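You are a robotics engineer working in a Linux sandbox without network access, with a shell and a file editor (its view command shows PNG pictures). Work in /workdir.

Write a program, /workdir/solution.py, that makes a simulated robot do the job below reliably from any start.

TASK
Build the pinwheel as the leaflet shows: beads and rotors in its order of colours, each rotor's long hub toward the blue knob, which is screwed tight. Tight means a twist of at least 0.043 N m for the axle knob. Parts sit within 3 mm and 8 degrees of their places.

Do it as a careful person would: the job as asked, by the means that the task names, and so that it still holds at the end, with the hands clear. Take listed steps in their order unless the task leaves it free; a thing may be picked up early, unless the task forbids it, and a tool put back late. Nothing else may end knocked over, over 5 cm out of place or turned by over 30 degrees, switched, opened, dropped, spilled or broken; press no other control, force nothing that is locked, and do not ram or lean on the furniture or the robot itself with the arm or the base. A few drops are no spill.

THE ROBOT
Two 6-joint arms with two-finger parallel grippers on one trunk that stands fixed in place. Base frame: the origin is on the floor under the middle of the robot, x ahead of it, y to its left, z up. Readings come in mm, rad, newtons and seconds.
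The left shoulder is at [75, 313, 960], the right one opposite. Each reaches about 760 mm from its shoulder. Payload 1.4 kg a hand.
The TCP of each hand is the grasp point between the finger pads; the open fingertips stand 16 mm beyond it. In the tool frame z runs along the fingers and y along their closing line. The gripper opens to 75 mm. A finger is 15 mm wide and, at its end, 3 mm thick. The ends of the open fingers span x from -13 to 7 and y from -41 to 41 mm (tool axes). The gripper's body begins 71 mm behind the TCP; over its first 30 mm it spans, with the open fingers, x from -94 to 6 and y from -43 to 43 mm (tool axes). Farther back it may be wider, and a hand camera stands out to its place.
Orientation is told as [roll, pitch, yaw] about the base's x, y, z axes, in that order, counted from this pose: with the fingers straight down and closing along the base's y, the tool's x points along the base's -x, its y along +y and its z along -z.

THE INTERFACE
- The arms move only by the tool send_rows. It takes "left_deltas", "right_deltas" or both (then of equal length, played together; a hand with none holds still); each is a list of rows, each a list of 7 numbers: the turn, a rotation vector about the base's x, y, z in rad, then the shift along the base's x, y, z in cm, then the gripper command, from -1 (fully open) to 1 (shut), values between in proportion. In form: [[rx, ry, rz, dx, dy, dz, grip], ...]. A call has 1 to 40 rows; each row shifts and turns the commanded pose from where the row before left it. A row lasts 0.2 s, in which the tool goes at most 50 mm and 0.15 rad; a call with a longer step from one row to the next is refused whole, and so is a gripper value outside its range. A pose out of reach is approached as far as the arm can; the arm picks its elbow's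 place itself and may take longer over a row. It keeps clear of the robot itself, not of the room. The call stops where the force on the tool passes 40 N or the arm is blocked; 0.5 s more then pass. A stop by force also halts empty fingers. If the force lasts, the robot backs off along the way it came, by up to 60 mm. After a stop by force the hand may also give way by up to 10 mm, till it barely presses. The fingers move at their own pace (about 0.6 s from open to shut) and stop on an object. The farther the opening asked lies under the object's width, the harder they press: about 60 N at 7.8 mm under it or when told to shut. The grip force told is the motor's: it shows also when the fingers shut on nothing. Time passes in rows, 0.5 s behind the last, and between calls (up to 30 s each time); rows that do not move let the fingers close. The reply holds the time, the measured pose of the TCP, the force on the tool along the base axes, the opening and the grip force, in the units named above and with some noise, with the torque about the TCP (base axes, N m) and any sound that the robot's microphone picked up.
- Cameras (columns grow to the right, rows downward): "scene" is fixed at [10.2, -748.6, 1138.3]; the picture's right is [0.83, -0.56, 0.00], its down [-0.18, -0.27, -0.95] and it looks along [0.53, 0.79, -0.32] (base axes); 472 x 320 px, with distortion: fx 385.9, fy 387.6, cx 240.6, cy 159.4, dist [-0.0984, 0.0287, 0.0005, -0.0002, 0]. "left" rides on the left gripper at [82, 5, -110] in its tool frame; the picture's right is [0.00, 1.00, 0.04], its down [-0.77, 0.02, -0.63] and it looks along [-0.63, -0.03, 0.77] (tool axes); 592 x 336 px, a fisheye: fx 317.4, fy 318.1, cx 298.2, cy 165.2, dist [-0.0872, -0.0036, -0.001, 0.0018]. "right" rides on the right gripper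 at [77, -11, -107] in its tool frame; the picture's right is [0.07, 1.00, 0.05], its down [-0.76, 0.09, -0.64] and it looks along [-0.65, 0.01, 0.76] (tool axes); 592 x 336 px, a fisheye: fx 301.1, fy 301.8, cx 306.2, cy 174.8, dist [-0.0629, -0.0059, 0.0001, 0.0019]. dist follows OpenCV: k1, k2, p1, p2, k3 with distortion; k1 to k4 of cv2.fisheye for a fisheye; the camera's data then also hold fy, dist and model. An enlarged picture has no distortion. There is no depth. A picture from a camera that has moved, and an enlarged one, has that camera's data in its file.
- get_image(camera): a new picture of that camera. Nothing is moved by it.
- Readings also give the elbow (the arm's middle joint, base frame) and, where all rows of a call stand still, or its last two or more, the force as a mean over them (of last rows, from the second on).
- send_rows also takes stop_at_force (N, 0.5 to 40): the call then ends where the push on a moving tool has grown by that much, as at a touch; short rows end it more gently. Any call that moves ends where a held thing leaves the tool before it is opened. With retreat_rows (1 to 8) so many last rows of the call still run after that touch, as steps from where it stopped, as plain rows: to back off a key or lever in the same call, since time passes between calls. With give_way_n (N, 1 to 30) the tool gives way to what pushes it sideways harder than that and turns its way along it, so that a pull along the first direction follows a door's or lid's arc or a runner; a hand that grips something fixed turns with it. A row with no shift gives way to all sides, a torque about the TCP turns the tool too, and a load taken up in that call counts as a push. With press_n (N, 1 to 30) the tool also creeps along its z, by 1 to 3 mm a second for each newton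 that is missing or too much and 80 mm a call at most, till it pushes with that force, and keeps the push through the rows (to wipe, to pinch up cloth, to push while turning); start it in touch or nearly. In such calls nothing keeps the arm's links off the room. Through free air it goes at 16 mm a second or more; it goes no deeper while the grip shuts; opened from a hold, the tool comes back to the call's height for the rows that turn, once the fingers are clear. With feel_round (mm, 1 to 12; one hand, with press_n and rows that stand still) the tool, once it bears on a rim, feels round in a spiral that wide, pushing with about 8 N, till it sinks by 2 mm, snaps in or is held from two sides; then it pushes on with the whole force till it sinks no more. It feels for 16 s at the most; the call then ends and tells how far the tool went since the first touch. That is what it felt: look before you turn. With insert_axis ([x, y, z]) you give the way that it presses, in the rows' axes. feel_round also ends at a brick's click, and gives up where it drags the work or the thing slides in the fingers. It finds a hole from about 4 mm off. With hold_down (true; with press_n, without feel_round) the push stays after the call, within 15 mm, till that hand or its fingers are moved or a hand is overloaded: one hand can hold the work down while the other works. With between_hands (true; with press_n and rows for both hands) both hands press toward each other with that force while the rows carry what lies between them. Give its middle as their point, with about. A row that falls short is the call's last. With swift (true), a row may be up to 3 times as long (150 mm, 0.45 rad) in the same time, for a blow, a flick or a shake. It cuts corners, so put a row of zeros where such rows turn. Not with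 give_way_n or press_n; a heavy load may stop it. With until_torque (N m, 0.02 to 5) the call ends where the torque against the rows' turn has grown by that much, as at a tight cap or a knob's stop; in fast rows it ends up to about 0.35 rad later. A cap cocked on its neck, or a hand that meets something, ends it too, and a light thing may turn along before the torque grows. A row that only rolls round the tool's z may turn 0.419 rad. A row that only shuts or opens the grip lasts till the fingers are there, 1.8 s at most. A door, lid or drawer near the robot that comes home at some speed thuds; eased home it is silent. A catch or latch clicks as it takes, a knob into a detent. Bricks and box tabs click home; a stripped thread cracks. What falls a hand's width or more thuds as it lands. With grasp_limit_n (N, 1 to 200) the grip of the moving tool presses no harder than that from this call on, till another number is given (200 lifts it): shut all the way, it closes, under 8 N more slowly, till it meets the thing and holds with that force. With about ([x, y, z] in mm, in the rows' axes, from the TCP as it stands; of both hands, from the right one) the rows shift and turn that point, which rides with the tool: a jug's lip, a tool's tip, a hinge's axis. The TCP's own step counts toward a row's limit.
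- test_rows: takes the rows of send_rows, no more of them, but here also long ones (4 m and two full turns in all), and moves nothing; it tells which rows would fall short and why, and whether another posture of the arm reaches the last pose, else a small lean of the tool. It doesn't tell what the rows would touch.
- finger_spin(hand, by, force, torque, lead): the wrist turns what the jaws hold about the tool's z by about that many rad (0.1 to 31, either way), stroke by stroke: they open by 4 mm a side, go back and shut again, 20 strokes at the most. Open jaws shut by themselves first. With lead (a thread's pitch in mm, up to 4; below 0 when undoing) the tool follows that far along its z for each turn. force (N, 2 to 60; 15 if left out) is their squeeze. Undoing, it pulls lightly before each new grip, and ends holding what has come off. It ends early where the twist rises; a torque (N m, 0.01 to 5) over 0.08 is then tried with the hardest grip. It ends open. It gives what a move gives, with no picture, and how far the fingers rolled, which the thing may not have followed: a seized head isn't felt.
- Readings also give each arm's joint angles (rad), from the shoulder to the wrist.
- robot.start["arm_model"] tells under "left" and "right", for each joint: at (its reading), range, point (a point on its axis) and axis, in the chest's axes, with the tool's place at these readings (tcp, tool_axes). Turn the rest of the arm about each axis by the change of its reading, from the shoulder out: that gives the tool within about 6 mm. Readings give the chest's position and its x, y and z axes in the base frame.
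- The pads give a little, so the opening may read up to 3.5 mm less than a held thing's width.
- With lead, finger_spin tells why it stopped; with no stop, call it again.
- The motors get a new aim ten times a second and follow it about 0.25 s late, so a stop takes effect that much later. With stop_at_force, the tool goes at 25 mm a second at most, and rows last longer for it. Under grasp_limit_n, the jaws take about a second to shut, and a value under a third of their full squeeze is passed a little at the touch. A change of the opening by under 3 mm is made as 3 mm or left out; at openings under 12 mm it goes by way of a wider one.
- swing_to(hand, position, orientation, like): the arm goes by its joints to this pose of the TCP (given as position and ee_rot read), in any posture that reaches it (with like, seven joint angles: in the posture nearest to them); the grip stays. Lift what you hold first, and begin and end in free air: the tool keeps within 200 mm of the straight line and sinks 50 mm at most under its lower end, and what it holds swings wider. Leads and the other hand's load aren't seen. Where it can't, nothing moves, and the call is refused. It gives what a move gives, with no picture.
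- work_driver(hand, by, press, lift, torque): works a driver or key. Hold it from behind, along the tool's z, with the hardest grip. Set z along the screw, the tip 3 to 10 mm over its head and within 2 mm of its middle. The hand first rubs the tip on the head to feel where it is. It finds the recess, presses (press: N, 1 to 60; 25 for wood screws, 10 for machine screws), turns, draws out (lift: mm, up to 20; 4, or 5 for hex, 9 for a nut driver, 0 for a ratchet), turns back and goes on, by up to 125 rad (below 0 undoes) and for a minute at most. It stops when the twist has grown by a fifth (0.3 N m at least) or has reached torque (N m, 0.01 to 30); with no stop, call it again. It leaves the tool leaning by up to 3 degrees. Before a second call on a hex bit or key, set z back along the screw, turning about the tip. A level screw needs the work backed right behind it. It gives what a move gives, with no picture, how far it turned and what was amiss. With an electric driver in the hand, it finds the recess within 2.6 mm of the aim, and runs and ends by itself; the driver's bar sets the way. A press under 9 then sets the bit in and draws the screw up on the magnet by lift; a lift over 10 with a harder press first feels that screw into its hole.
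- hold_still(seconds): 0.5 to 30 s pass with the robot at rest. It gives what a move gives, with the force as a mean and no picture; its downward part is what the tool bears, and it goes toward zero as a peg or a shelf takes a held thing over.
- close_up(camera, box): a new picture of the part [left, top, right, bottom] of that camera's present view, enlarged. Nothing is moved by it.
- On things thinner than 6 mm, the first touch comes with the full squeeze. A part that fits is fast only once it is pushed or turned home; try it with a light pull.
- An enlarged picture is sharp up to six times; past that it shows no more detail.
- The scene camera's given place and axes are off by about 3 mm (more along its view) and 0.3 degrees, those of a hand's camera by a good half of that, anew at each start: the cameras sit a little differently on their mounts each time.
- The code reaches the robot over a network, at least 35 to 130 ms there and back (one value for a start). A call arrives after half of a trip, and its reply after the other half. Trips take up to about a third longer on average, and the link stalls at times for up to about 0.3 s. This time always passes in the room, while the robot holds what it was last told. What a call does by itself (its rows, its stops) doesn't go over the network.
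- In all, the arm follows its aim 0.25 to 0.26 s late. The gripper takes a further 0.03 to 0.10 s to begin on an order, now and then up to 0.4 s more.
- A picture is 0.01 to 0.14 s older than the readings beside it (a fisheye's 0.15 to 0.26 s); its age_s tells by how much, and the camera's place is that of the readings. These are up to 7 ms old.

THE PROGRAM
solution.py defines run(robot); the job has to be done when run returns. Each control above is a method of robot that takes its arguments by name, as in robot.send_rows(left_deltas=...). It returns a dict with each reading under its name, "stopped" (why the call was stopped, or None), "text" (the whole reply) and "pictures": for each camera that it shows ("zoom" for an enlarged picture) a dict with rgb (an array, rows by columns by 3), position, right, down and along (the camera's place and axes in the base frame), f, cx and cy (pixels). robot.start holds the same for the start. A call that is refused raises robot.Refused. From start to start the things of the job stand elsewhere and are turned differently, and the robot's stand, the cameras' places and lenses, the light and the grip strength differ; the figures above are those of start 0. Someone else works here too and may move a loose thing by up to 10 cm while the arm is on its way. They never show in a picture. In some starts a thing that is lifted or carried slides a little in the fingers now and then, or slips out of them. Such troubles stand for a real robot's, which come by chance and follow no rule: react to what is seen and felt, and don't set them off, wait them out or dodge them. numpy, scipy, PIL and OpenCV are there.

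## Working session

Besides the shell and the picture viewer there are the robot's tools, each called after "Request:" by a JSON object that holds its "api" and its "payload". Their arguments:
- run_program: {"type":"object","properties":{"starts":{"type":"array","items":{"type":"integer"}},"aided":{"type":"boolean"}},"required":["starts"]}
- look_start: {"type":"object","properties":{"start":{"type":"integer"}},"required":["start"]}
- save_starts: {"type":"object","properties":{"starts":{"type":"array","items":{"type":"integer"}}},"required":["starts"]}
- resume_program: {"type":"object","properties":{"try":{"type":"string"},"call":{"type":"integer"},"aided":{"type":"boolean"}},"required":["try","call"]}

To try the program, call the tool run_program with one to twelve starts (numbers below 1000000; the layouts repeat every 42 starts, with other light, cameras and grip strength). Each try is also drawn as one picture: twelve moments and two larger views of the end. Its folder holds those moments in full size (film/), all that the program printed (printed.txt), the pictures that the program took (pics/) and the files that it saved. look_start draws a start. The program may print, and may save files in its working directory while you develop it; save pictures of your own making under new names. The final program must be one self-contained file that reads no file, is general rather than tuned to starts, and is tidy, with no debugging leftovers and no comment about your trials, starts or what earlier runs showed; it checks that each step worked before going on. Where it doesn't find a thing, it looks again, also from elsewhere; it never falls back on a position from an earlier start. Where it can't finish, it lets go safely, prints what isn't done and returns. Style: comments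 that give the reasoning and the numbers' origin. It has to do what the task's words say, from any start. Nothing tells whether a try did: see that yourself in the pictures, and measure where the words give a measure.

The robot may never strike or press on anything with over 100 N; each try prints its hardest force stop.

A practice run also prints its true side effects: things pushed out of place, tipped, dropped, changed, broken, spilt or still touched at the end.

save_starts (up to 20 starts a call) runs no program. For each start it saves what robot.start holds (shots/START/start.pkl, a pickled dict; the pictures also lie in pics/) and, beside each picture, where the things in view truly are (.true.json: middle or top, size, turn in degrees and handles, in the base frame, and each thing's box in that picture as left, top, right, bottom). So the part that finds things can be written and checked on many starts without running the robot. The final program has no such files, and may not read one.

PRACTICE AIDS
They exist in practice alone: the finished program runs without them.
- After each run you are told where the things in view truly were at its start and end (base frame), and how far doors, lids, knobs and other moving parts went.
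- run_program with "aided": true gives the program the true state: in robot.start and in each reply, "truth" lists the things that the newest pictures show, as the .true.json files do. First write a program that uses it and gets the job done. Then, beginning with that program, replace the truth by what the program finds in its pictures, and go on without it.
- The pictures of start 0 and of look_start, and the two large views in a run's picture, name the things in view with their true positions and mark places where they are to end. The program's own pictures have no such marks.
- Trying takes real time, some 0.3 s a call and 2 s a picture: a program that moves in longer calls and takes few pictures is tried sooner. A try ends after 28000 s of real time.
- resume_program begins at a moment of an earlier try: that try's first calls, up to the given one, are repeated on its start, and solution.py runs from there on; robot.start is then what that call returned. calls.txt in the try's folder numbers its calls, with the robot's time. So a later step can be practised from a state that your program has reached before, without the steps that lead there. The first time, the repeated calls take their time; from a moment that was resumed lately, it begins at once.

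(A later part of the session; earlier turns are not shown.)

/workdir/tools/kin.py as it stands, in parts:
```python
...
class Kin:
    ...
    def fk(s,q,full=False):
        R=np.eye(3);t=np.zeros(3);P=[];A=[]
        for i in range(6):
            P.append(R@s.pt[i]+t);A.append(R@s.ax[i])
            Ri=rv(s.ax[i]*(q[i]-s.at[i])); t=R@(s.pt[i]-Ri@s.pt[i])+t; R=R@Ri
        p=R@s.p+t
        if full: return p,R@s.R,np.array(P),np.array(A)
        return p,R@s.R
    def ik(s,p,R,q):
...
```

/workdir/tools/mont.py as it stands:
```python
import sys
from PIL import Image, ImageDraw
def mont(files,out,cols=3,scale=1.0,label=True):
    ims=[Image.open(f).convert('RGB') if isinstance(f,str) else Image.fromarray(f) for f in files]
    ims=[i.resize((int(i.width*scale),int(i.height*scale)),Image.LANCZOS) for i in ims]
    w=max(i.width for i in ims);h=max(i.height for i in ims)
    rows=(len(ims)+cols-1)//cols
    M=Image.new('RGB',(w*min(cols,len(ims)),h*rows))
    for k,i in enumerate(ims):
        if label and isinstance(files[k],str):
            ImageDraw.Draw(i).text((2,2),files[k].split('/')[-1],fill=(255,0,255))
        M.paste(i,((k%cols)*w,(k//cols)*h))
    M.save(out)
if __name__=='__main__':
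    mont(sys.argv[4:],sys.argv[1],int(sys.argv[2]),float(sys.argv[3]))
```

View /workdir/v/a.png

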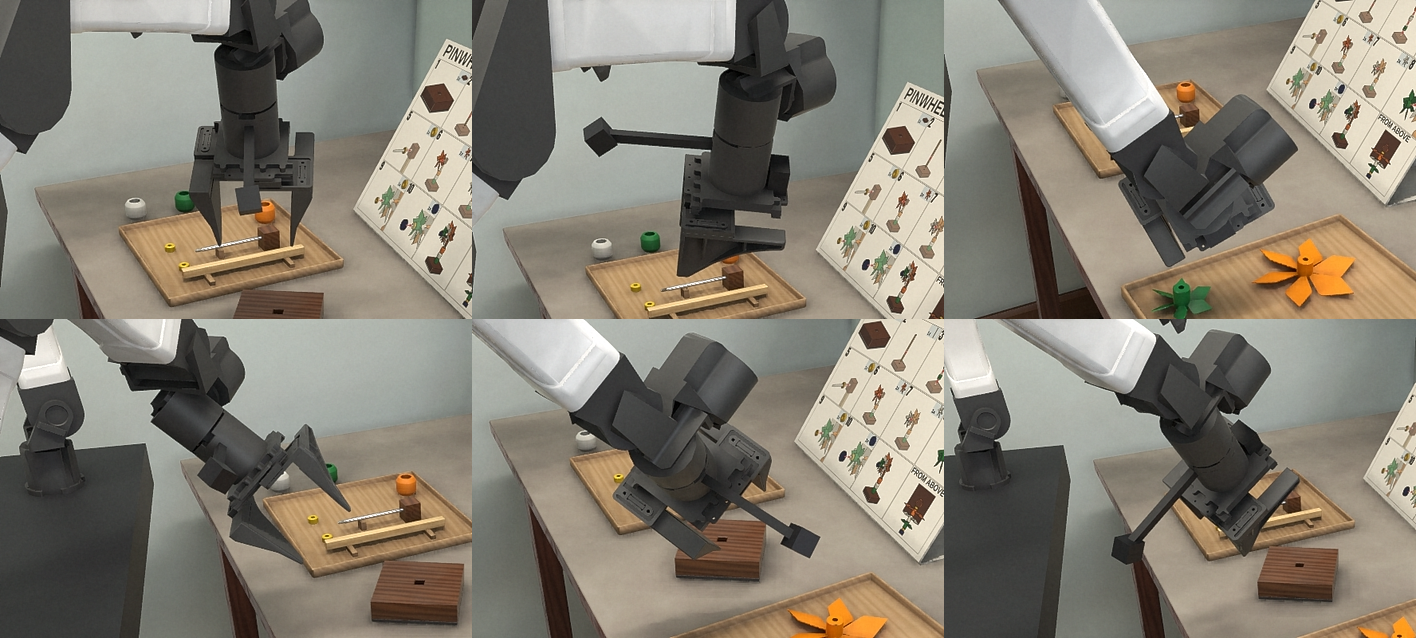

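View /workdir/v/b.png

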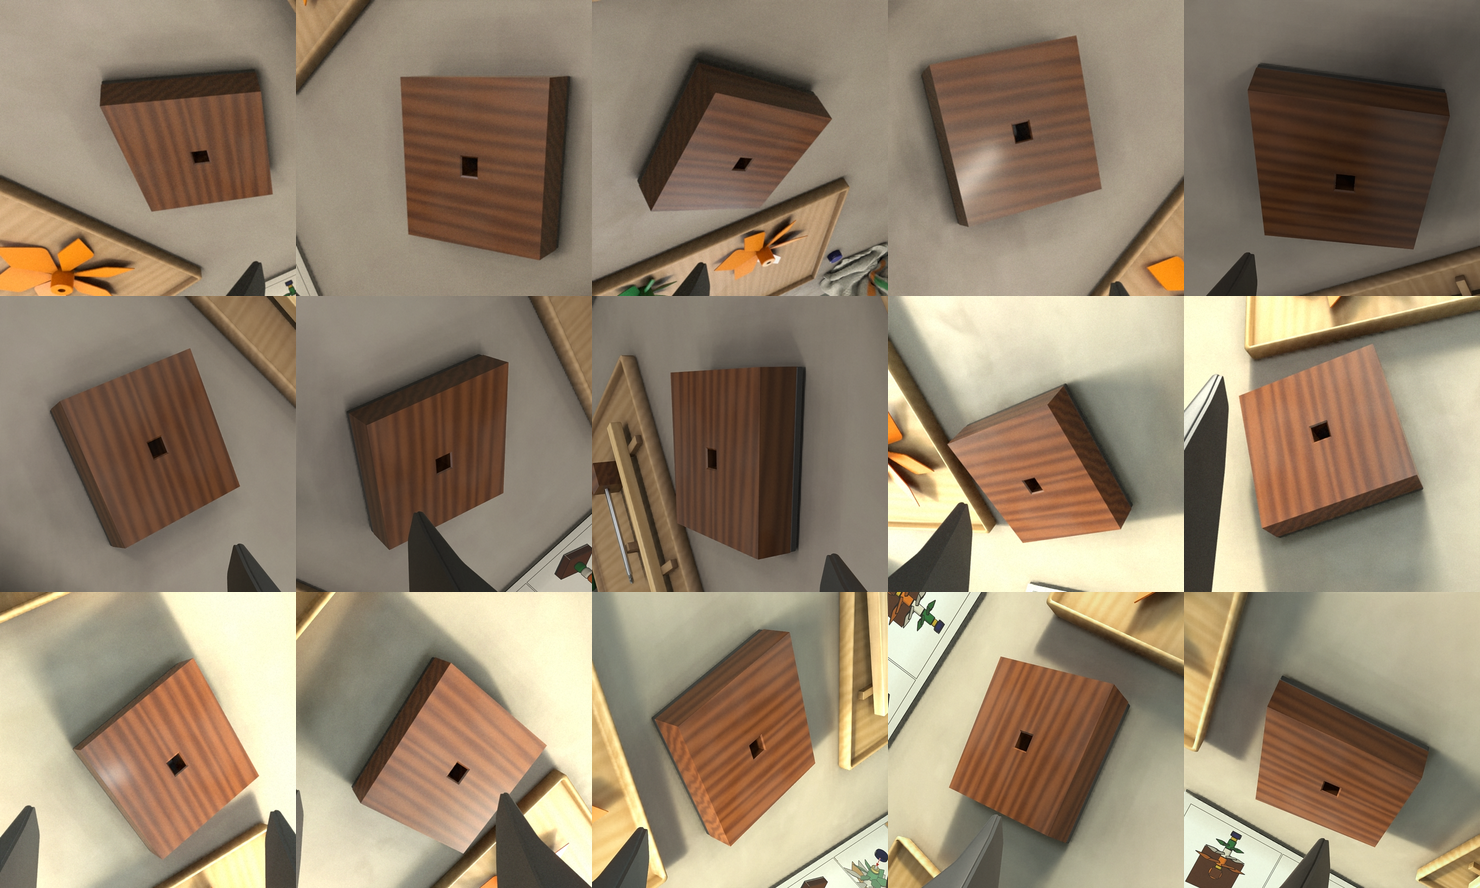

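```bash
cd /workdir; mkdir -p src; cat > src/a_geom.py <<'EOF'
import itertools

import cv2
import numpy as np
from scipy import ndimage
from scipy.optimize import least_squares
from scipy.spatial.transform import Rotation

X, Y, Z = np.eye(3)
DEG = np.pi / 180
FINGERS_DOWN = np.diag([-1.0, 1.0, -1.0])   # the tool's axes at roll = pitch = yaw = 0


# ---------------------------------------------------------------- geometry

def unit(v):
    return v / np.linalg.norm(v, axis=-1, keepdims=True)


def rot(vector):
    return cv2.Rodrigues(np.asarray(vector, float))[0]


def rotvec(matrix):
    return Rotation.from_matrix(matrix).as_rotvec()


def turn_onto(a, b):
    """The smallest turn that takes direction a into direction b."""
    axis = np.cross(unit(a), unit(b))
    return rot(axis / (np.linalg.norm(axis) + 1e-12) * angle_between(a, b))


def angle_between(a, b):
    return np.arctan2(np.linalg.norm(np.cross(a, b)), np.dot(a, b))


def heading(v):
    return np.arctan2(v[1], v[0])


def wrap(angle, period=2 * np.pi):
    return (angle + period / 2) % period - period / 2


class Pose:
    """A frame: its axes (columns of R) and its origin p, in mm."""

    def __init__(self, R=np.eye(3), p=(0, 0, 0)):
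        self.R, self.p = np.array(R, float), np.array(p, float)

    def __matmul__(self, other):
        return Pose(self.R @ other.R, self.R @ other.p + self.p)

    def __call__(self, points):
        return np.asarray(points, float) @ self.R.T + self.p

    x = property(lambda self: self.R[:, 0])
    y = property(lambda self: self.R[:, 1])
    z = property(lambda self: self.R[:, 2])

    def inv(self):
        return Pose(self.R.T, -self.R.T @ self.p)

    def shifted(self, by):
        return Pose(self.R, self.p + by)

    def nudged(self, d):
        """Shifted by d[:3] and turned by d[3:6], both in its own axes."""
        return self @ Pose(rot(d[3:6]), d[:3])

    def step_to(self, other):
        """Shift and turn that lead to the other frame, in the outer axes."""
        return np.r_[other.p - self.p, rotvec(other.R @ self.R.T)]

    def stepped(self, d):
        return Pose(rot(d[3:]) @ self.R, self.p + d[:3])
EOF
cat > src/b_view.py <<'EOF'


# ---------------------------------------------------------------- pictures

class View:
    """A picture with its lens and the place that we believe it was taken from."""

    def __init__(self, picture):
        self.rgb = picture["rgb"]
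        self.image = self.rgb.astype(np.float32)
        self.size = np.array(self.rgb.shape[1::-1])
        self.f = np.array([picture["f"], picture.get("fy", picture["f"])])
        self.centre = np.array([picture["cx"], picture["cy"]])
        self.lens, self.dist = picture.get("model"), picture.get("dist")
        axes = np.array([picture["right"], picture["down"], picture["along"]]).T
        self.told = Pose(Rotation.from_matrix(axes).as_matrix(), picture["position"])
        self.pose = self.told

    def bend(self, c):
        """Points in the camera's axes to distorted, normalised picture coordinates."""
        k = self.dist
        if self.lens == "fisheye":
            r = np.hypot(c[..., 0], c[..., 1]) + 1e-9
            t = np.arctan2(r, c[..., 2])
            s = np.minimum(t, 1.4) ** 2     # the polynomial means nothing beyond the lens's rim
            return c[..., :2] * (t * (1 + s * (k[0] + s * (k[1] + s * (k[2] + s * k[3])))) / r)[..., None]
        u = c[..., :2] / np.maximum(c[..., 2:], 1e-3)
        if self.lens == "radial":           # the tangential terms stay under 0.3 px
            s = np.minimum((u ** 2).sum(-1, keepdims=True), 1.0)
            u = u * (1 + s * (k[0] + s * (k[1] + s * k[4])))
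        return u

    def project(self, points, pose=None):
        return self.bend((pose or self.pose).inv()(points)) * self.f + self.centre

    def rays(self, pixels):
        want = (np.asarray(pixels, float) - self.centre) / self.f
        r = np.linalg.norm(want, axis=-1, keepdims=True) + 1e-9
        t = np.linspace(0, 1.4, 400)
        t = np.interp(r, self.bend(np.c_[np.sin(t), 0 * t, np.cos(t)])[:, 0], t)
        return np.concatenate([want / r * np.sin(t), np.cos(t)], -1) @ self.pose.R.T

    def on_plane(self, pixels, point, normal=Z):
        d = self.rays(pixels)
        return self.pose.p + d * ((point - self.pose.p) @ normal / (d @ normal))[..., None]

    def inside(self, pixels, margin=0):
        return ((pixels >= margin) & (pixels <= self.size - 1 - margin)).all(-1)

    def sample(self, pixels, image=None):
        image = self.image if image is None else image
        flat = pixels.reshape(-1, pixels.shape[-2], 2).astype(np.float32)
        out = cv2.remap(image, flat, None, cv2.INTER_LINEAR, borderMode=cv2.BORDER_REPLICATE)
        return out.reshape(pixels.shape[:-1] + image.shape[2:])
EOF
cat > src/c_fit.py <<'EOF'


# ---------------------------------------------------------------- fitting outlines to pictures
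#
# An outline is a list of edges. An edge is (pieces, seen, cue): pieces are short runs of five
# points each, seen tells which of them face the camera, and cue is the way that the colour is
# expected to change from the outside to the inside (None: any way). Seen from the camera,
# edges run anticlockwise round their inside.

ALONG = np.linspace(0.1, 0.9, 5)


def line(a, b, n, seen=True, cue=None):
    t = ((np.arange(n)[:, None] + ALONG) / n)[..., None]
    return np.asarray(a) * (1 - t) + np.asarray(b) * t, np.broadcast_to(seen, n), cue


def colour_axes(rgb):
    """Brightness, red over green and green over blue, as logarithms: shade and colour cast
    then only add a constant, and drop out of differences."""
    c = np.log(rgb + 12.0)
    return np.stack([c.mean(-1), c[..., 0] - c[..., 1], c[..., 1] - c[..., 2]], -1)


class Probe:
    """What one view shows across each piece of an outline, and how the pieces move in it
    when the parameters change (in units of their spread)."""

    def __init__(self, view, outline, x, spread, most):
        def pixels(at):
            edges = outline(at, view)
            return view.project(np.concatenate([e[0] for e in edges])), edges

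        u, edges = pixels(x)
        cue = np.concatenate([np.tile(np.zeros(3) if e[2] is None else e[2], (len(e[0]), 1)) for e in edges])
        run = u[:, -1] - u[:, 0]
        keep = np.concatenate([e[1] for e in edges]) & view.inside(u, 3).all(1) & (np.hypot(*run.T) > 0.5)
        self.edge = np.concatenate([np.full(len(e[0]), i) for i, e in enumerate(edges)])[keep]
        u, cue = u[keep], cue[keep]
        self.u, self.normal = u, unit(run[keep]) @ np.array([[0.0, -1.0], [1.0, 0.0]])
        self.slope = np.zeros((len(u), len(x)))
        for i in np.flatnonzero(spread):
            moved = pixels(x + 0.01 * spread * np.eye(len(x))[i])[0][keep]
            self.slope[:, i] = ((moved - u)[:, 2] * self.normal).sum(1) / 0.01
        self.reach = most
        self.strength = np.zeros((len(u), 2 * most + 1))
        self.sharp = self.strength
        if not len(u):
            return
        across = np.arange(-most, most + 1)[:, None]
        rgb = view.sample(u[:, :, None] + across * self.normal[:, None, None]).mean(1)
        change = ndimage.gaussian_filter1d(colour_axes(rgb), 1.0, axis=1, order=1) * [1, 1.5, 1.5]
        size = np.linalg.norm(change, axis=2)
        agree = np.einsum("nwc,nc->nw", change, cue) / (size * np.linalg.norm(cue, axis=1)[:, None] + 1e-9)
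        size = size * np.where(cue.any(1)[:, None], np.clip(4 * agree, 0, 1), 1)
        # Saturating, so that one glaring edge of something else can't outvote many faint true ones.
        self.strength = size / (size + 0.04)
        self.sharp = np.linalg.norm(ndimage.gaussian_filter1d(rgb, 1.0, axis=1, order=1), axis=2)

    def nearest(self, width):
        """For each piece: how far off the best edge near it is (pixels), and its strength."""
        s, n = self.sharp, np.arange(len(self.u))
        offset = np.arange(1 - self.reach, self.reach)
        peak = (s[:, 1:-1] >= s[:, :-2]) & (s[:, 1:-1] > s[:, 2:])
        merit = peak * self.strength[:, 1:-1] * np.exp(-0.5 * (offset / width) ** 2)
        k = merit.argmax(1)
        a, b, c = s[n, k], s[n, k + 1], s[n, k + 2]
        fine = np.clip(0.5 * (c - a) / np.maximum(2 * b - a - c, 1e-6), -0.5, 0.5)
        return offset[k] + fine, (peak * self.strength[:, 1:-1])[n, k]


def search(probes, offset):
    """The change of parameters that lays most pieces on edges: random trials, narrowed round
    the best ones while the edges' blur is taken back."""
    strength = np.concatenate([p.strength for p in probes])
    slope = np.concatenate([p.slope for p in probes])
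    reach, rows = probes[0].reach, np.arange(len(slope))
    random = np.random.default_rng(0)
    # Directions of the parameters, ranked by how many pixels they move the outline.
    _, gain, ways = np.linalg.svd(np.vstack([slope / np.sqrt(len(slope)), 1e-6 * np.eye(slope.shape[1])]),
                                  full_matrices=False)
    best = np.zeros((1, slope.shape[1]))
    blur = max(gain[0] / 4, 1.0)
    step = np.ones(len(gain))
    for blur in np.r_[np.geomspace(blur, 1.0, 6), 1.0]:
        shape = -np.abs(np.arange(-int(2 * blur), int(2 * blur) + 1)) / (4 * blur)
        soft = ndimage.grey_dilation(strength, structure=shape[None], mode="constant")
        trials = best[random.integers(len(best), size=2500)] + (random.normal(size=(2500, len(gain))) * step) @ ways
        trials = np.vstack([best, trials])
        at = np.clip(np.rint(trials @ slope.T).astype(int) + reach, 0, 2 * reach)
        score = soft[rows, at].mean(1) - 0.004 * ((trials + offset) ** 2).sum(1)
        best = trials[np.argsort(-score)[:40]]
        step = np.minimum(0.5, 0.6 * blur / gain)
    return best[0]


class Fit:
    """Fits outline(x, view) to the views, from x = 0 with the given spread per parameter.
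    Gives x, its remaining spread, and the share of the pieces that lie on an edge."""

    def __init__(self, outline, spread, views, start=None):
        spread = np.asarray(spread, float)
        d = np.zeros(len(spread)) if start is None else start / np.where(spread > 0, spread, 1)

        def probe(most):
            return [Probe(v, outline, d * spread, spread, most) for v in views]

        self.x, self.spread, self.share, self.shares, self.score = d * spread, spread, 0.0, [0.0] * len(views), 0.0
        self.probes = probe(2)
        slope = np.concatenate([p.slope for p in self.probes])
        if len(slope) < 6:
            return
        if start is None:
            most = int(np.clip(3 * np.linalg.norm(slope, axis=1).max(), 8, 200))
            for _ in range(2):
                d = d + search(probe(most), d)
        for width in (2.5, 1.5, 1.2):
            self.probes = probe(8)
            slope = np.concatenate([p.slope for p in self.probes])
            off, strength = (np.concatenate(a) for a in zip(*[p.nearest(width) for p in self.probes]))
            step = np.zeros(len(d))
            for scale in (2 * width, width, 0.6 * width, 0.5 * width):
                weight = 8 * strength / (1 + ((off - slope @ step) / scale) ** 2) ** 2
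                normal = slope.T @ (slope * weight[:, None]) + np.eye(len(d))
                step = np.linalg.solve(normal, slope.T @ (weight * off) - d)
            d = d + step
        on_edge = (np.abs(off - slope @ step) < 1.2) & (strength > 0.2)
        self.x, self.spread = d * spread, spread * np.sqrt(np.diag(np.linalg.inv(normal)))
        self.on_edge = np.split(on_edge, np.cumsum([len(p.u) for p in self.probes])[:-1])
        self.share, self.score = on_edge.sum() / max(len(on_edge), 1), (on_edge * strength).sum() / max(len(on_edge), 1)
        self.shares = [hit.sum() / max(len(hit), 1) for hit in self.on_edge]
EOF
cat > tools/dbg.py <<'EOF'
import cv2, numpy as np
def draw(view,fit=None,i=0,txt='',gain=None):
    im=view.rgb.astype(np.float32); g=gain or min(2.5,230/np.percentile(im,98))
    im=np.clip(im*max(g,1),0,255).astype(np.uint8).copy()
    if fit is not None:
        p=fit.probes[i]; on=fit.on_edge[i] if hasattr(fit,'on_edge') else np.zeros(len(p.u),bool)
        for u,o in zip(p.u,on):
            cv2.polylines(im,[np.rint(u[1:4]*16).astype(np.int32)],False,(0,255,255) if o else (255,0,255),1,cv2.LINE_AA,4)
        txt+=' %.2f'%fit.shares[i]
    cv2.putText(im,txt,(4,20),0,0.7,(255,255,255),4); cv2.putText(im,txt,(4,20),0,0.7,(200,0,0),2)
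    return im
EOF
cat > tools/cal1.py <<'EOF'
import sys,pickle,time; sys.path.insert(0,'/workdir/tools')
for f in 'a_geom b_view c_fit'.split(): exec(open(f'/workdir/src/{f}.py').read())
from dbg import draw; from mont import mont
def foot_outline(pose,w,h):
    def out(x,view):
        P=pose.nudged(x); eye=P.inv()(view.pose.p); E=[]; hh=h+x[6]; a=6.6+x[7]
        for k in range(4):
            R=rot(Z*k*np.pi/2); Q=P@Pose(R); e=R.T@eye
            E.append(line(Q([w,-w,0]),Q([w,w,0]),12,True,None if e[0]>w else [-.3,1,0]))
            E.append(line(Q([w,w,-hh]),Q([w,w,0]),3,e[0]>w or e[1]>w))
            E.append(line(Q([w,-w,-hh]),Q([w,w,-hh]),4,e[0]>w+30,[0,1,0]))
            E.append(line(Q([a,-a,0]),Q([a,a,0]),2,e[0]>0,[-1,0,0]))
        return E
    return out
for s in sys.argv[1:]:
    st,L=pickle.load(open(f'/workdir/runs/005_start{s}/log.pkl','rb'))
    t=[t for t in st['truth'] if t['name']=='pinwheel foot'][0]
    F=Pose(rot(Z*t['yaw']*DEG),[*t['centre'][:2],t['foot_top_z'][1]]); w=t['size'][0]/2
    ims=[];D=[]; t0=time.time()
    for n,k,r in L:
        if n=='send_rows': last=r; lastk=k
        if n!='close_up' or (k['camera']=='scene' and D): continue
        v=View(r['pictures']['zoom'])
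        c=colour_axes(cv2.GaussianBlur(v.image,(0,0),3)); ref=np.percentile(c[...,1],15)
        m=((c[...,1]-ref>0.17)).astype(np.uint8); m=cv2.morphologyEx(m,cv2.MORPH_CLOSE,np.ones((9,9)))
        dt=cv2.distanceTransform(np.pad(ndimage.binary_fill_holes(m).astype(np.uint8),1),cv2.DIST_L2,3)
        u=np.array(np.nonzero(dt>0.9*dt.max())).mean(1)[::-1]
        Rr=turn_onto(F([0,0,-12])-v.pose.p,v.rays(u)); P0=Pose(Rr@F.R,v.pose.p+Rr@(F.p-v.pose.p))
        if k['camera']=='scene': P0=F
        f=Fit(foot_outline(P0,w,27),[5,5,5,.04,.04,.04,0,0],[v]); P1=P0.nudged(f.x)
        f=Fit(foot_outline(P1,w,27),[2,2,2,.02,.02,.02,1,.4],[v]); P=P1.nudged(f.x)
        ims.append((f.share,draw(v,f)))
        D.append(dict(cam=k['camera'],told=(v.told.R,v.told.p),seen=((v.told.inv()@P).R,(v.told.inv()@P).p),share=f.share,x=f.x,sp=f.spread,f=v.f[0],read=None if not D else {a:b for a,b in last.items() if a not in('truth','text')},rows=None if not D else lastk))
    print(s,time.time()-t0,np.sort([d['share'] for d in D]).round(2)[::4],np.median([d['x'][6:] for d in D],0),np.median([d['sp'] for d in D],0).round(4))
    pickle.dump(({a:b for a,b in st.items()},D),open(f'/workdir/v/cal{s}.pkl','wb'))
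    ims.sort(key=lambda a:a[0]); mont([a[1] for a in ims[:2]+ims[5:30:12]],f'/workdir/v/c{s}.png',5,0.7)
EOF
python3 tools/cal1.py 0 5 6; python3 tools/mont.py v/a.png 1 0.9 v/c0.png v/c5.png v/c6.png
```

```text
0 10.2510826587677 [0.79 0.86 0.88 0.88 0.9  0.92 0.94 0.94 0.96 0.96 0.97 0.97 0.97 0.97
 0.98 0.99 0.99 1.   1.   1.   1.   1.  ] [-2.03873762  0.12020184] [0.0739 0.0842 0.147  0.0013 0.0013 0.0007 0.1508 0.0981]
5 10.09188199043274 [0.16 0.42 0.61 0.9  0.94 0.95 0.96 0.97 0.97 0.97 0.97 0.97 0.98 0.98
 0.98 0.99 0.99 0.99 1.   1.   1.   1.  ] [-2.93422268 -0.12280485] [0.0859 0.0837 0.132  0.0012 0.0012 0.0008 0.1814 0.0984]
6 9.935437440872192 [0.12 0.26 0.37 0.42 0.87 0.9  0.92 0.94 0.96 0.96 0.97 0.98 0.98 0.99
 0.99 0.99 1.   1.   1.   1.   1.   1.  ] [-2.21228203 -0.02923887] [0.0862 0.0952 0.1326 0.0012 0.0011 0.0007 0.1498 0.0905]
```

View /workdir/v/a.png

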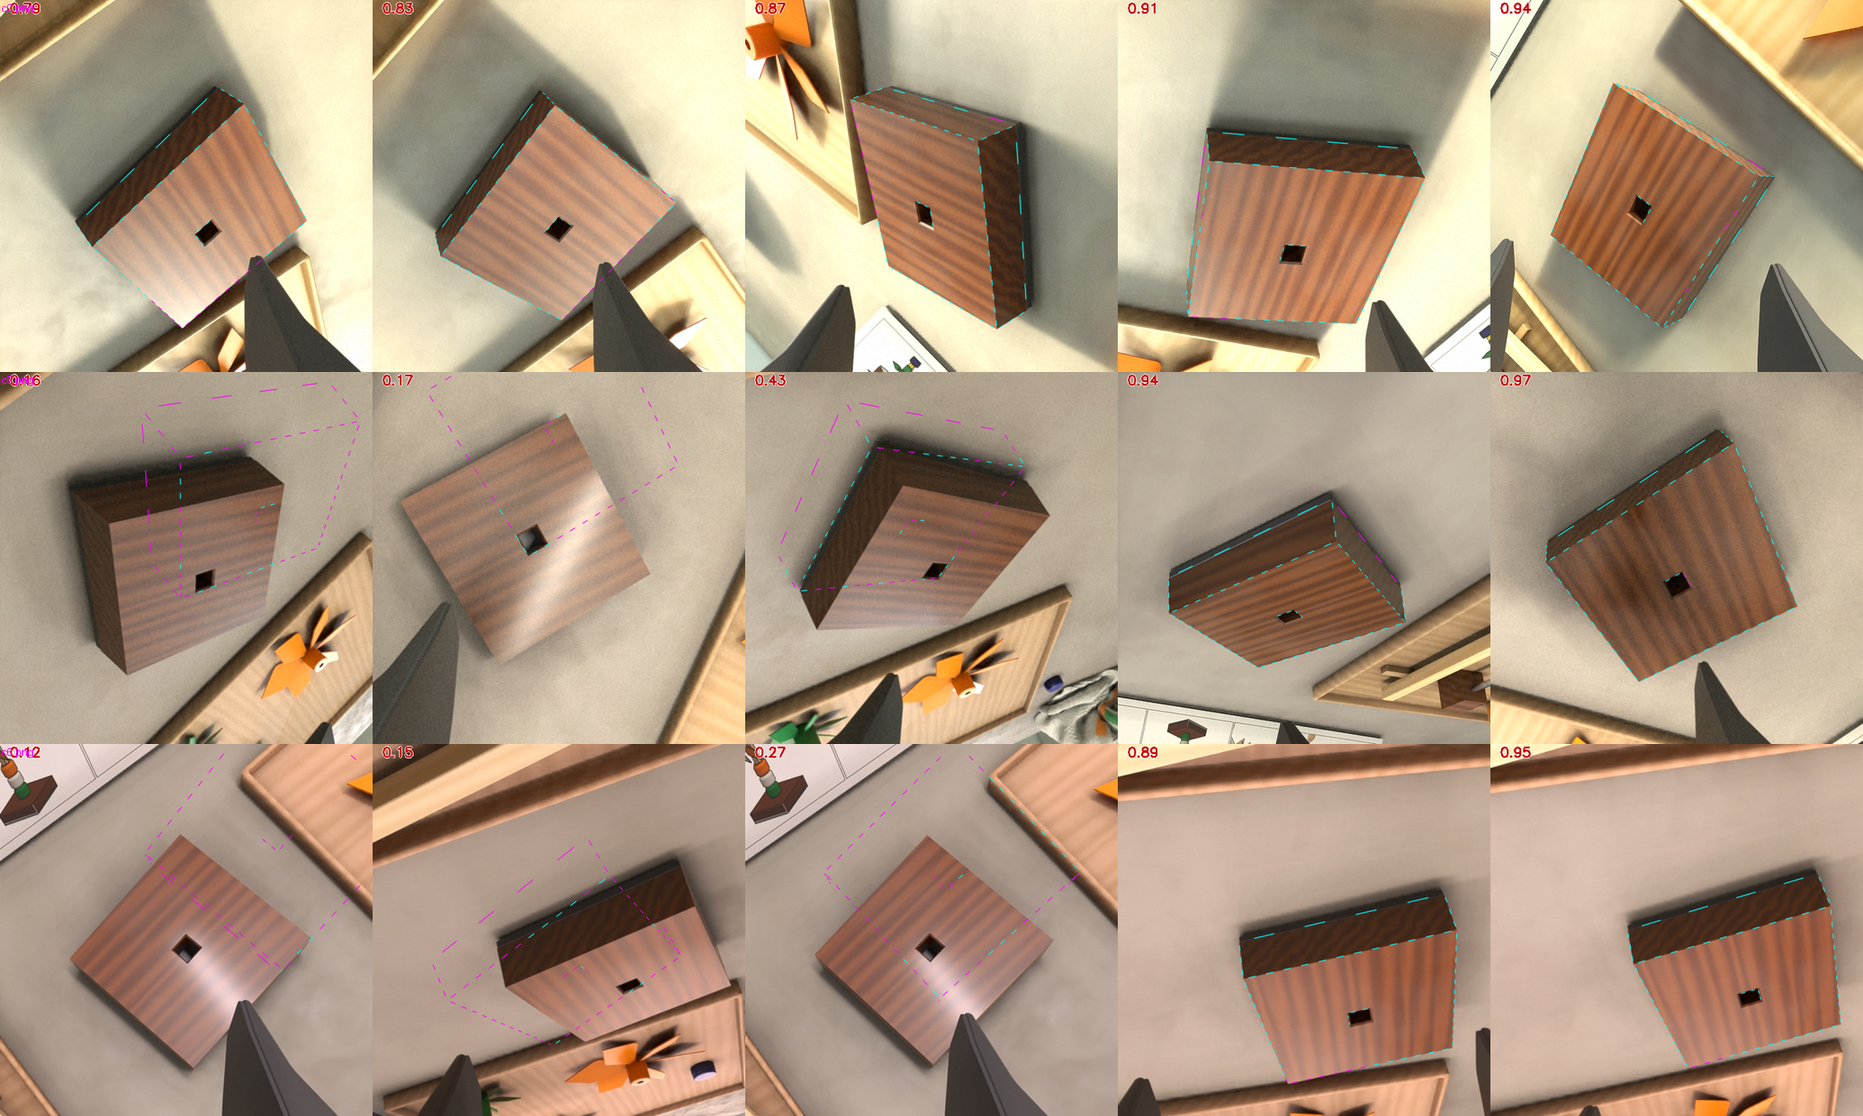

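```bash
cd /workdir; cat > tools/cal2.py <<'EOF'
import sys,pickle,time; sys.path.insert(0,'/workdir/tools')
for f in 'a_geom b_view'.split(): exec(open(f'/workdir/src/{f}.py').read())
import kin; kin.rv=rot
from kin import Kin,rpy
np.set_printoptions(precision=2,suppress=True,linewidth=200)
def grav(k,q):
    p,R,P,A=k.fk(q,True)
    ms=[(1,1.47,(P[1]+P[2])/2),(2,0.98,(P[2]+P[3])/2),(3,0.47,(P[3]+3*P[4])/4),(4,0.40,P[5]),(5,0.6,p+R@[-44,0,-85])]
    return np.array([sum(np.cross(c-P[j],[0,0,-9.81*m])@A[j]/1000 for l,m,c in ms if l>=j) for j in range(6)])
def load(s,h):
    st,D=pickle.load(open(f'/workdir/v/cal{s}.pkl','rb'))
    t=[t for t in st['truth'] if t['name']=='pinwheel foot'][0]
    F=Pose(rot(Z*t['yaw']*DEG),[*t['centre'][:2],t['foot_top_z'][1]])
    k=Kin(st,h); M=Pose(k.R,k.p).inv()@View(st['pictures'][h]).told
    O=[];prev=k.at
    for d in D:
        if d['cam']!=h: continue
        T=Pose(*d['told'])@M.inv(); qr=np.array(d['read'][h+'_joint angles'])[[0,1,3,4,5,6]]
        q,e=k.ik(T.p,T.R,qr)
        if d['share']>0.8: O.append(dict(q=q,qr=qr,g=grav(k,q),seen=Pose(*d['seen']),dq=q-prev,read=d['read']))
        prev=q
    return st,k,M,F,O,D
if __name__=='__main__':
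  for s in sys.argv[1:]:
    for h in('left','right'):
        st,k,M,F,O,D=load(s,h)
        print('==',s,h,len(O),'ik-vs-read mrad',np.std([o['q']-o['qr'] for o in O],0)*1000)
        for name,use in [('off',list(range(17))),('off+grav',list(range(23))),('+backlash',list(range(29))),('+signg',list(range(35)))]:
            def res(y,raw=False):
                x=np.zeros(35);x[use]=y; out=[]
                Fx=F.nudged([x[0],x[1],x[2],0,0,x[3]/1e3]); Mx=M.nudged(np.r_[x[5:8],x[8:11]/1e3])
                for o in O:
                    p,R=k.fk(o['q']+(x[11:17]+x[17:23]*o['g']+x[23:29]*np.tanh(o['dq']/0.01)+x[29:35]*np.tanh(o['g']/0.1))/1e3); T=Pose(R,p)
                    Tt=Fx@Pose(o['seen'].R,o['seen'].p*(1+x[4]/100)).inv()@Mx.inv()
                    d=T.step_to(Tt); out.append(np.r_[d[:3],d[3:]*200])
                if raw: return np.array(out),x
                return np.r_[np.ravel(out),x[:3]/1,x[3]/8,x[5:8]/3,x[8:11]/30,x[11:]/100]
            r=least_squares(res,np.zeros(len(use)),loss='soft_l1',max_nfev=25); e,x=res(r.x,True)
            print(name,'rms mm',e[:,:3].std(0),'deg',e[:,3:].std(0)/200/DEG)
            if name in('off+grav','+signg'): print('   foot',x[:5],'mount',x[5:11],'\n   off',x[11:17],'comp',x[17:23],'\n   back',x[23:29],'signg',x[29:])
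EOF
python3 tools/cal2.py 0 5 6
```

```text
== 0 left 41 ik-vs-read mrad [0.74 1.15 2.49 1.83 1.24 0.78]
off rms mm [0.85 1.37 1.06] deg [0.15 0.14 0.18]
off+grav rms mm [0.87 1.3  1.11] deg [0.14 0.12 0.18]
   foot [ 0.14  0.11 -0.13  0.8   0.53] mount [-0.74  0.59 -0.25 -0.53 -1.4  10.04] 
   off [-16.29  -1.04 -10.98  15.93 -27.67   8.17] comp [ 0.    0.84  1.3   5.12  0.51 -2.27] 
   back [0. 0. 0. 0. 0. 0.] signg [0. 0. 0. 0. 0. 0.]
+backlash rms mm [0.57 0.55 1.02] deg [0.13 0.1  0.09]
+signg rms mm [0.57 0.55 1.02] deg [0.13 0.1  0.09]
   foot [ 0.22  0.16 -0.05  0.95  0.15] mount [-0.63  0.31  0.91 -1.39 -0.83  8.69] 
   off [-14.76  -1.77  -6.85   7.94 -26.64   7.6 ] comp [-0.    1.22  1.39  6.17 -1.45 -2.12] 
   back [-3.03 -1.37  0.52 -0.32 -1.34 -1.43] signg [ -0.    -1.83  -6.85   8.73   0.3  -22.62]
== 0 right 42 ik-vs-read mrad [0.66 1.67 3.86 3.02 1.56 0.77]
off rms mm [0.7  1.19 0.99] deg [0.1  0.11 0.16]
off+grav rms mm [0.69 1.21 0.93] deg [0.1  0.12 0.16]
   foot [-0.14  1.26 -0.04  1.    0.27] mount [ 0.75 -0.99 -0.66 -5.65  3.08 -9.73] 
   off [ -4.07 -11.58   8.65 -16.79 -14.29   3.26] comp [-0.    0.43  0.88  2.26  1.06 -0.2 ] 
   back [0. 0. 0. 0. 0. 0.] signg [0. 0. 0. 0. 0. 0.]
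+backlash rms mm [0.43 0.6  0.71] deg [0.08 0.1  0.09]
+signg rms mm [0.43 0.56 0.77] deg [0.07 0.09 0.08]
   foot [-0.16  1.37 -0.03  1.07 -0.25] mount [ 0.9  -1.09  0.12 -5.81  3.58 -9.72] 
   off [ -3.78  -3.91   0.52 -24.04 -13.31   3.87] comp [  0.     0.41   1.7    0.08 -10.16  -0.43] 
   back [-2.8  -1.42 -0.01 -0.75 -0.98 -1.08] signg [ 0.   -3.91  0.52  8.35  3.86 -3.94]
== 5 left 32 ik-vs-read mrad [0.93 0.84 0.89 0.99 0.86 0.88]
off rms mm [0.54 0.95 1.15] deg [0.12 0.1  0.17]
off+grav rms mm [0.53 0.91 1.01] deg [0.1  0.14 0.17]
   foot [15.69  0.08 -1.36 -7.28  0.26] mount [ 0.03 -0.89 -0.31  1.23  1.13 -2.41] 
   off [  1.58 -19.16  10.57 -86.36 -23.59  18.88] comp [-0.    1.31  0.84  0.7   7.79  0.06] 
   back [0. 0. 0. 0. 0. 0.] signg [0. 0. 0. 0. 0. 0.]
+backlash rms mm [0.43 0.58 1.  ] deg [0.07 0.11 0.11]
+signg rms mm [0.42 0.55 0.96] deg [0.08 0.11 0.11]
   foot [16.01  0.08 -0.99 -8.18 -0.07] mount [ 0.05 -0.64  0.17  0.76  0.91 -2.21] 
   off [  2.23  -7.21   2.89 -83.23 -24.26  18.58] comp [-0.    1.1   1.27 -0.19 -9.74 -0.01] 
   back [-2.54 -0.82 -0.25 -0.76 -1.62 -0.7 ] signg [-0.   -7.25  2.95 -2.99  3.79 -2.66]
== 5 right 42 ik-vs-read mrad [0.64 0.8  1.01 1.41 0.76 0.73]
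off rms mm [0.83 0.78 0.79] deg [0.11 0.1  0.15]
off+grav rms mm [0.72 0.82 0.75] deg [0.1  0.08 0.15]
   foot [ 0.21  0.01 -0.13 10.63  0.6 ] mount [ 0.59 -0.59 -0.96 -3.48  3.79 -7.5 ] 
   off [ 10.43  -3.49  -4.66 -11.2   23.05 -26.91] comp [0.   0.47 1.01 4.25 7.66 0.14] 
   back [0. 0. 0. 0. 0. 0.] signg [0. 0. 0. 0. 0. 0.]
+backlash rms mm [0.47 0.41 0.6 ] deg [0.08 0.06 0.1 ]
+signg rms mm [0.45 0.38 0.58] deg [0.06 0.06 0.1 ]
   foot [ 0.25  0.09  0.05 11.19  0.15] mount [ 0.63 -0.41 -0.36 -3.92  4.36 -8.04] 
   off [ 11.13   0.16  -5.04  -8.79  23.35 -26.25] comp [-0.    0.38  1.64  1.81 -7.   -0.07] 
   back [-2.3  -1.21 -0.14 -0.71 -1.89 -0.98] signg [ 0.    0.16 -5.04 -1.09  3.61  0.13]
== 6 left 37 ik-vs-read mrad [0.77 1.69 2.63 2.42 1.29 1.25]
off rms mm [1.74 1.52 1.09] deg [0.11 0.14 0.18]
off+grav rms mm [1.76 1.5  1.05] deg [0.09 0.14 0.17]
   foot [-1.03 -1.71 -1.1  21.15  0.55] mount [-1.02 -2.3   1.56 -0.92  0.28  3.53] 
   off [-27.74   5.91  -5.97  65.88 -37.14 111.61] comp [-0.    0.19  1.89  2.17  8.16  2.85] 
   back [0. 0. 0. 0. 0. 0.] signg [0. 0. 0. 0. 0. 0.]
+backlash rms mm [1.55 1.24 0.98] deg [0.07 0.11 0.1 ]
+signg rms mm [1.54 1.2  0.97] deg [0.06 0.11 0.1 ]
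   foot [-0.86 -1.37 -0.83 21.57  0.45] mount [-0.6  -1.53  0.87 -1.96 -0.66  4.96] 
   off [-26.92   4.35  -8.56  35.47 -37.49 114.32] comp [-0.    0.38  2.95  0.69 -2.42 -0.43] 
   back [-2.75 -1.12  0.38 -0.26 -0.79 -0.85] signg [-0.    4.25 -8.56 32.72  3.75  0.05]
== 6 right 33 ik-vs-read mrad [0.83 1.03 1.24 1.34 1.02 1.02]
off rms mm [0.48 0.98 0.8 ] deg [0.13 0.11 0.15]
off+grav rms mm [0.42 0.96 0.56] deg [0.13 0.12 0.16]
   foot [-0.15  7.77 -0.39  0.56  0.16] mount [ 0.48 -0.15 -1.01 -2.44  2.93 -1.47] 
   off [ 10.48 -23.22  17.93 -48.42  29.06  35.73] comp [ 0.    1.52 -1.13  5.44 -2.56  0.89] 
   back [0. 0. 0. 0. 0. 0.] signg [0. 0. 0. 0. 0. 0.]
+backlash rms mm [0.3  0.52 0.52] deg [0.09 0.11 0.07]
+signg rms mm [0.28 0.48 0.56] deg [0.08 0.09 0.07]
   foot [-0.13  8.47 -0.27  1.29 -0.1 ] mount [ 0.59 -0.19 -0.46 -2.34  3.08 -1.73] 
   off [ 10.06  -9.25   7.39 -48.71  28.69  34.71] comp [ -0.     1.34  -1.29   3.75 -13.71   1.72] 
   back [-2.61 -0.53 -0.44 -0.89 -1.1  -1.27] signg [-0.   -9.27  7.36  1.72  2.94 16.33]
```

```bash
cd /workdir; cat > tools/cal3.py <<'EOF'
exec(open('/workdir/tools/cal2.py').read().split("if __name__")[0])
for s in sys.argv[1:]:
    for h in('left','right'):
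        st,k,M,F,O,D=load(s,h)
        e=np.array([np.array(o['read'][h+'_position'])-k.fk(o['qr'])[0] for o in O]); e2=np.array([np.array(o['read'][h+'_position'])-k.fk(o['q'])[0] for o in O])
        print('==',s,h,len(O),'pos-fk',e.mean(0),e.std(0),'pos-pic',e2.mean(0),e2.std(0),'base',k.pt[0])
        for name,use in [('base',list(range(29))),('+tilt',list(range(31))),('+links',list(range(38))),]:
            def res(y,raw=False):
                x=np.zeros(38);x[use]=y; out=[]
                Fx=F.stepped(np.r_[x[:3],x[29:31]/1e3,x[3]/1e3]); Mx=M.nudged(np.r_[x[5:8],x[8:11]/1e3])
                for o in O:
                    p,R,P,A=k.fk(o['q']+(x[11:17]+x[17:23]*o['g']+x[23:29]*np.tanh(o['dq']/0.01))/1e3,True)
                    p=p+x[31]*unit(P[2]-P[1])+x[32]*unit(P[3]-P[2])+x[33]*np.cross(A[3],A[4])+x[34]*A[4]+x[35]*A[1]+x[36]*np.cross(A[1],Z)+x[37]*np.cross(A[4],A[5])
                    T=Pose(R,p)
                    Tt=Fx@Pose(o['seen'].R,o['seen'].p*(1+x[4]/100)).inv()@Mx.inv()
                    d=T.step_to(Tt); out.append(np.r_[d[:3],d[3:]*200])
                if raw: return np.array(out),x
                return np.r_[np.ravel(out),x[:3]/50,x[3]/50,x[5:8]/3,x[8:11]/30,x[11:17]/300,x[17:]/20]
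            r=least_squares(res,np.zeros(len(use)),loss='soft_l1',f_scale=0.5,max_nfev=40,x_scale='jac'); e,x=res(r.x,True)
            print(name,'rms mm',e[:,:3].std(0),'mad',np.median(np.abs(e[:,:3]),0)*1.48,'deg',e[:,3:].std(0)/200/DEG,x[29:] if name!='base' else '')
            if name in('base',): print('   foot',x[:5],'mount',x[5:11],'\n   off',x[11:17],'comp',x[17:23],'back',x[23:29])
EOF
python3 tools/cal3.py 0 5 6
```

```text
== 0 left 41 pos-fk [0.1  0.13 0.06] [0.24 0.29 0.37] pos-pic [ 0.12 -0.06 -0.06] [0.18 0.18 0.24] base [ 59.93 299.89 919.1 ]
base rms mm [0.57 0.54 1.09] mad [0.51 0.48 1.03] deg [0.12 0.09 0.09] 
   foot [ 0.94  0.19 -0.56  1.99  0.15] mount [-0.54  0.2   1.08 -1.56 -1.02  8.28] 
   off [-15.62  -2.97 -15.89  15.54 -26.11   7.58] comp [ 0.    1.32  1.54  7.65 -0.95 -0.08] back [-3.06 -1.36  0.43 -0.37 -1.25 -1.5 ]
+tilt rms mm [0.31 0.36 0.5 ] mad [0.25 0.21 0.29] deg [0.07 0.08 0.05] [-3.25 17.01  0.    0.    0.    0.    0.    0.    0.  ]
+links rms mm [0.29 0.35 0.44] mad [0.26 0.21 0.28] deg [0.07 0.08 0.05] [-2.57 17.29 -1.12 -2.36 -1.05 -0.67  0.46  2.05  0.04]
== 0 right 42 pos-fk [ 0.03  0.15 -0.04] [0.21 0.27 0.35] pos-pic [ 0.2   0.08 -0.07] [0.19 0.17 0.2 ] base [  59.87 -300.11  919.1 ]
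base rms mm [0.41 0.6  0.76] mad [0.38 0.61 0.51] deg [0.09 0.09 0.1 ] 
   foot [ 2.15  0.87 -1.45  0.14 -0.08] mount [ 0.86 -1.27 -0.   -6.36  3.51 -9.82] 
   off [ -3.83  -0.62  -3.43 -18.22 -13.54   4.69] comp [ 0.    0.1   2.12  1.38 -1.2  -0.02] back [-2.87 -1.43 -0.02 -0.87 -1.15 -1.03]
+tilt rms mm [0.27 0.51 0.24] mad [0.21 0.34 0.26] deg [0.07 0.08 0.07] [ 1.86 13.25  0.    0.    0.    0.    0.    0.    0.  ]
+links rms mm [0.25 0.51 0.22] mad [0.2  0.35 0.26] deg [0.07 0.07 0.06] [ 1.07 12.64 -3.77 -2.67  1.12 -0.47 -0.   -1.59 -0.37]
== 5 left 32 pos-fk [ 0.01 -0.12  0.31] [0.24 0.26 0.28] pos-pic [-0.3   0.06  0.37] [0.2  0.24 0.21] base [ 59.98 300.02 918.9 ]
base rms mm [0.34 0.57 0.97] mad [0.27 0.52 0.45] deg [0.08 0.08 0.11] 
   foot [19.42 -3.25 -3.6  -0.24  0.32] mount [ 0.23 -1.33  0.31  0.6   0.6  -2.7 ] 
   off [ -5.95  -0.43  -0.31 -90.32 -23.18  17.88] comp [-0.    0.4   1.33  0.5   1.83 -0.  ] back [-2.62 -0.65 -0.23 -0.86 -2.15 -0.44]
+tilt rms mm [0.29 0.5  0.33] mad [0.26 0.43 0.26] deg [0.05 0.06 0.06] [-5.94 14.35  0.    0.    0.    0.    0.    0.    0.  ]
+links rms mm [0.27 0.5  0.31] mad [0.24 0.39 0.23] deg [0.05 0.06 0.06] [-6.26 14.67 -3.56 -1.98  0.1   0.7  -0.8  -0.83 -0.37]
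== 5 right 42 pos-fk [-0.16 -0.21  0.05] [0.21 0.26 0.33] pos-pic [ 0.02 -0.14 -0.02] [0.19 0.15 0.17] base [  60.22 -299.98  918.9 ]
base rms mm [0.48 0.42 0.61] mad [0.45 0.37 0.54] deg [0.08 0.06 0.1 ] 
   foot [ 3.43 -3.03 -0.62  3.24  0.34] mount [ 0.73 -0.36 -0.76 -3.92  4.16 -6.8 ] 
   off [  3.67   3.26 -10.54 -10.8   23.78 -27.  ] comp [0.   0.2  1.79 0.81 4.59 0.  ] back [-2.38 -1.2  -0.1  -0.75 -1.57 -0.95]
+tilt rms mm [0.39 0.39 0.32] mad [0.33 0.28 0.21] deg [0.05 0.04 0.07] [ 0.11 11.2   0.    0.    0.    0.    0.    0.    0.  ]
+links rms mm [0.39 0.38 0.32] mad [0.35 0.3  0.19] deg [0.05 0.04 0.07] [-0.1  11.08 -1.8  -2.35  1.57  0.16 -0.17  0.77 -0.11]
== 6 left 37 pos-fk [-0.02 -0.11 -0.1 ] [0.28 0.24 0.31] pos-pic [ 0.02  0.01 -0.1 ] [0.42 0.27 0.23] base [ 60.  300.1 919.1]
base rms mm [1.65 1.19 1.  ] mad [0.44 0.51 0.72] deg [0.07 0.1  0.11] 
   foot [-9.81 -7.08 -0.87  4.28  0.33] mount [-0.61 -1.28  0.76 -1.95 -1.25  5.5 ] 
   off [-10.04   9.31 -15.97  67.14 -36.43 114.71] comp [-0.    0.24  3.35 -0.52  7.06  0.02] back [-2.66 -1.2   0.18 -0.34 -1.34 -1.01]
+tilt rms mm [1.59 1.23 0.35] mad [0.35 0.33 0.31] deg [0.06 0.09 0.06] [ 2.06 20.09  0.    0.    0.    0.    0.    0.    0.  ]
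+links rms mm [1.38 1.24 0.32] mad [0.36 0.26 0.29] deg [0.06 0.08 0.06] [ 0.54 20.24 -3.3  -3.68  0.01  0.39  1.65 -4.33 -0.43]
== 6 right 33 pos-fk [ 0.04 -0.19 -0.05] [0.23 0.27 0.24] pos-pic [-0.05  0.13  0.22] [0.2  0.26 0.18] base [  60.  -299.9  919.1]
base rms mm [0.32 0.52 0.52] mad [0.38 0.57 0.47] deg [0.09 0.08 0.07] 
   foot [ 9.88  0.38 -1.96 -0.38  0.08] mount [ 0.48 -0.55 -0.39 -2.87  3.35 -2.75] 
   off [  8.08 -10.62   9.47 -50.61  28.42  35.39] comp [-0.    0.93 -0.58  4.69 -5.73  0.04] back [-2.65 -0.47 -0.34 -0.78 -1.09 -1.3 ]
+tilt rms mm [0.22 0.42 0.23] mad [0.2  0.36 0.25] deg [0.07 0.04 0.05] [ 0.79 16.6   0.    0.    0.    0.    0.    0.    0.  ]
+links rms mm [0.2  0.43 0.23] mad [0.16 0.35 0.21] deg [0.07 0.04 0.05] [ 0.61 14.77 -1.43 -1.59 -0.23 -0.06 -0.16 -1.69 -0.14]
```

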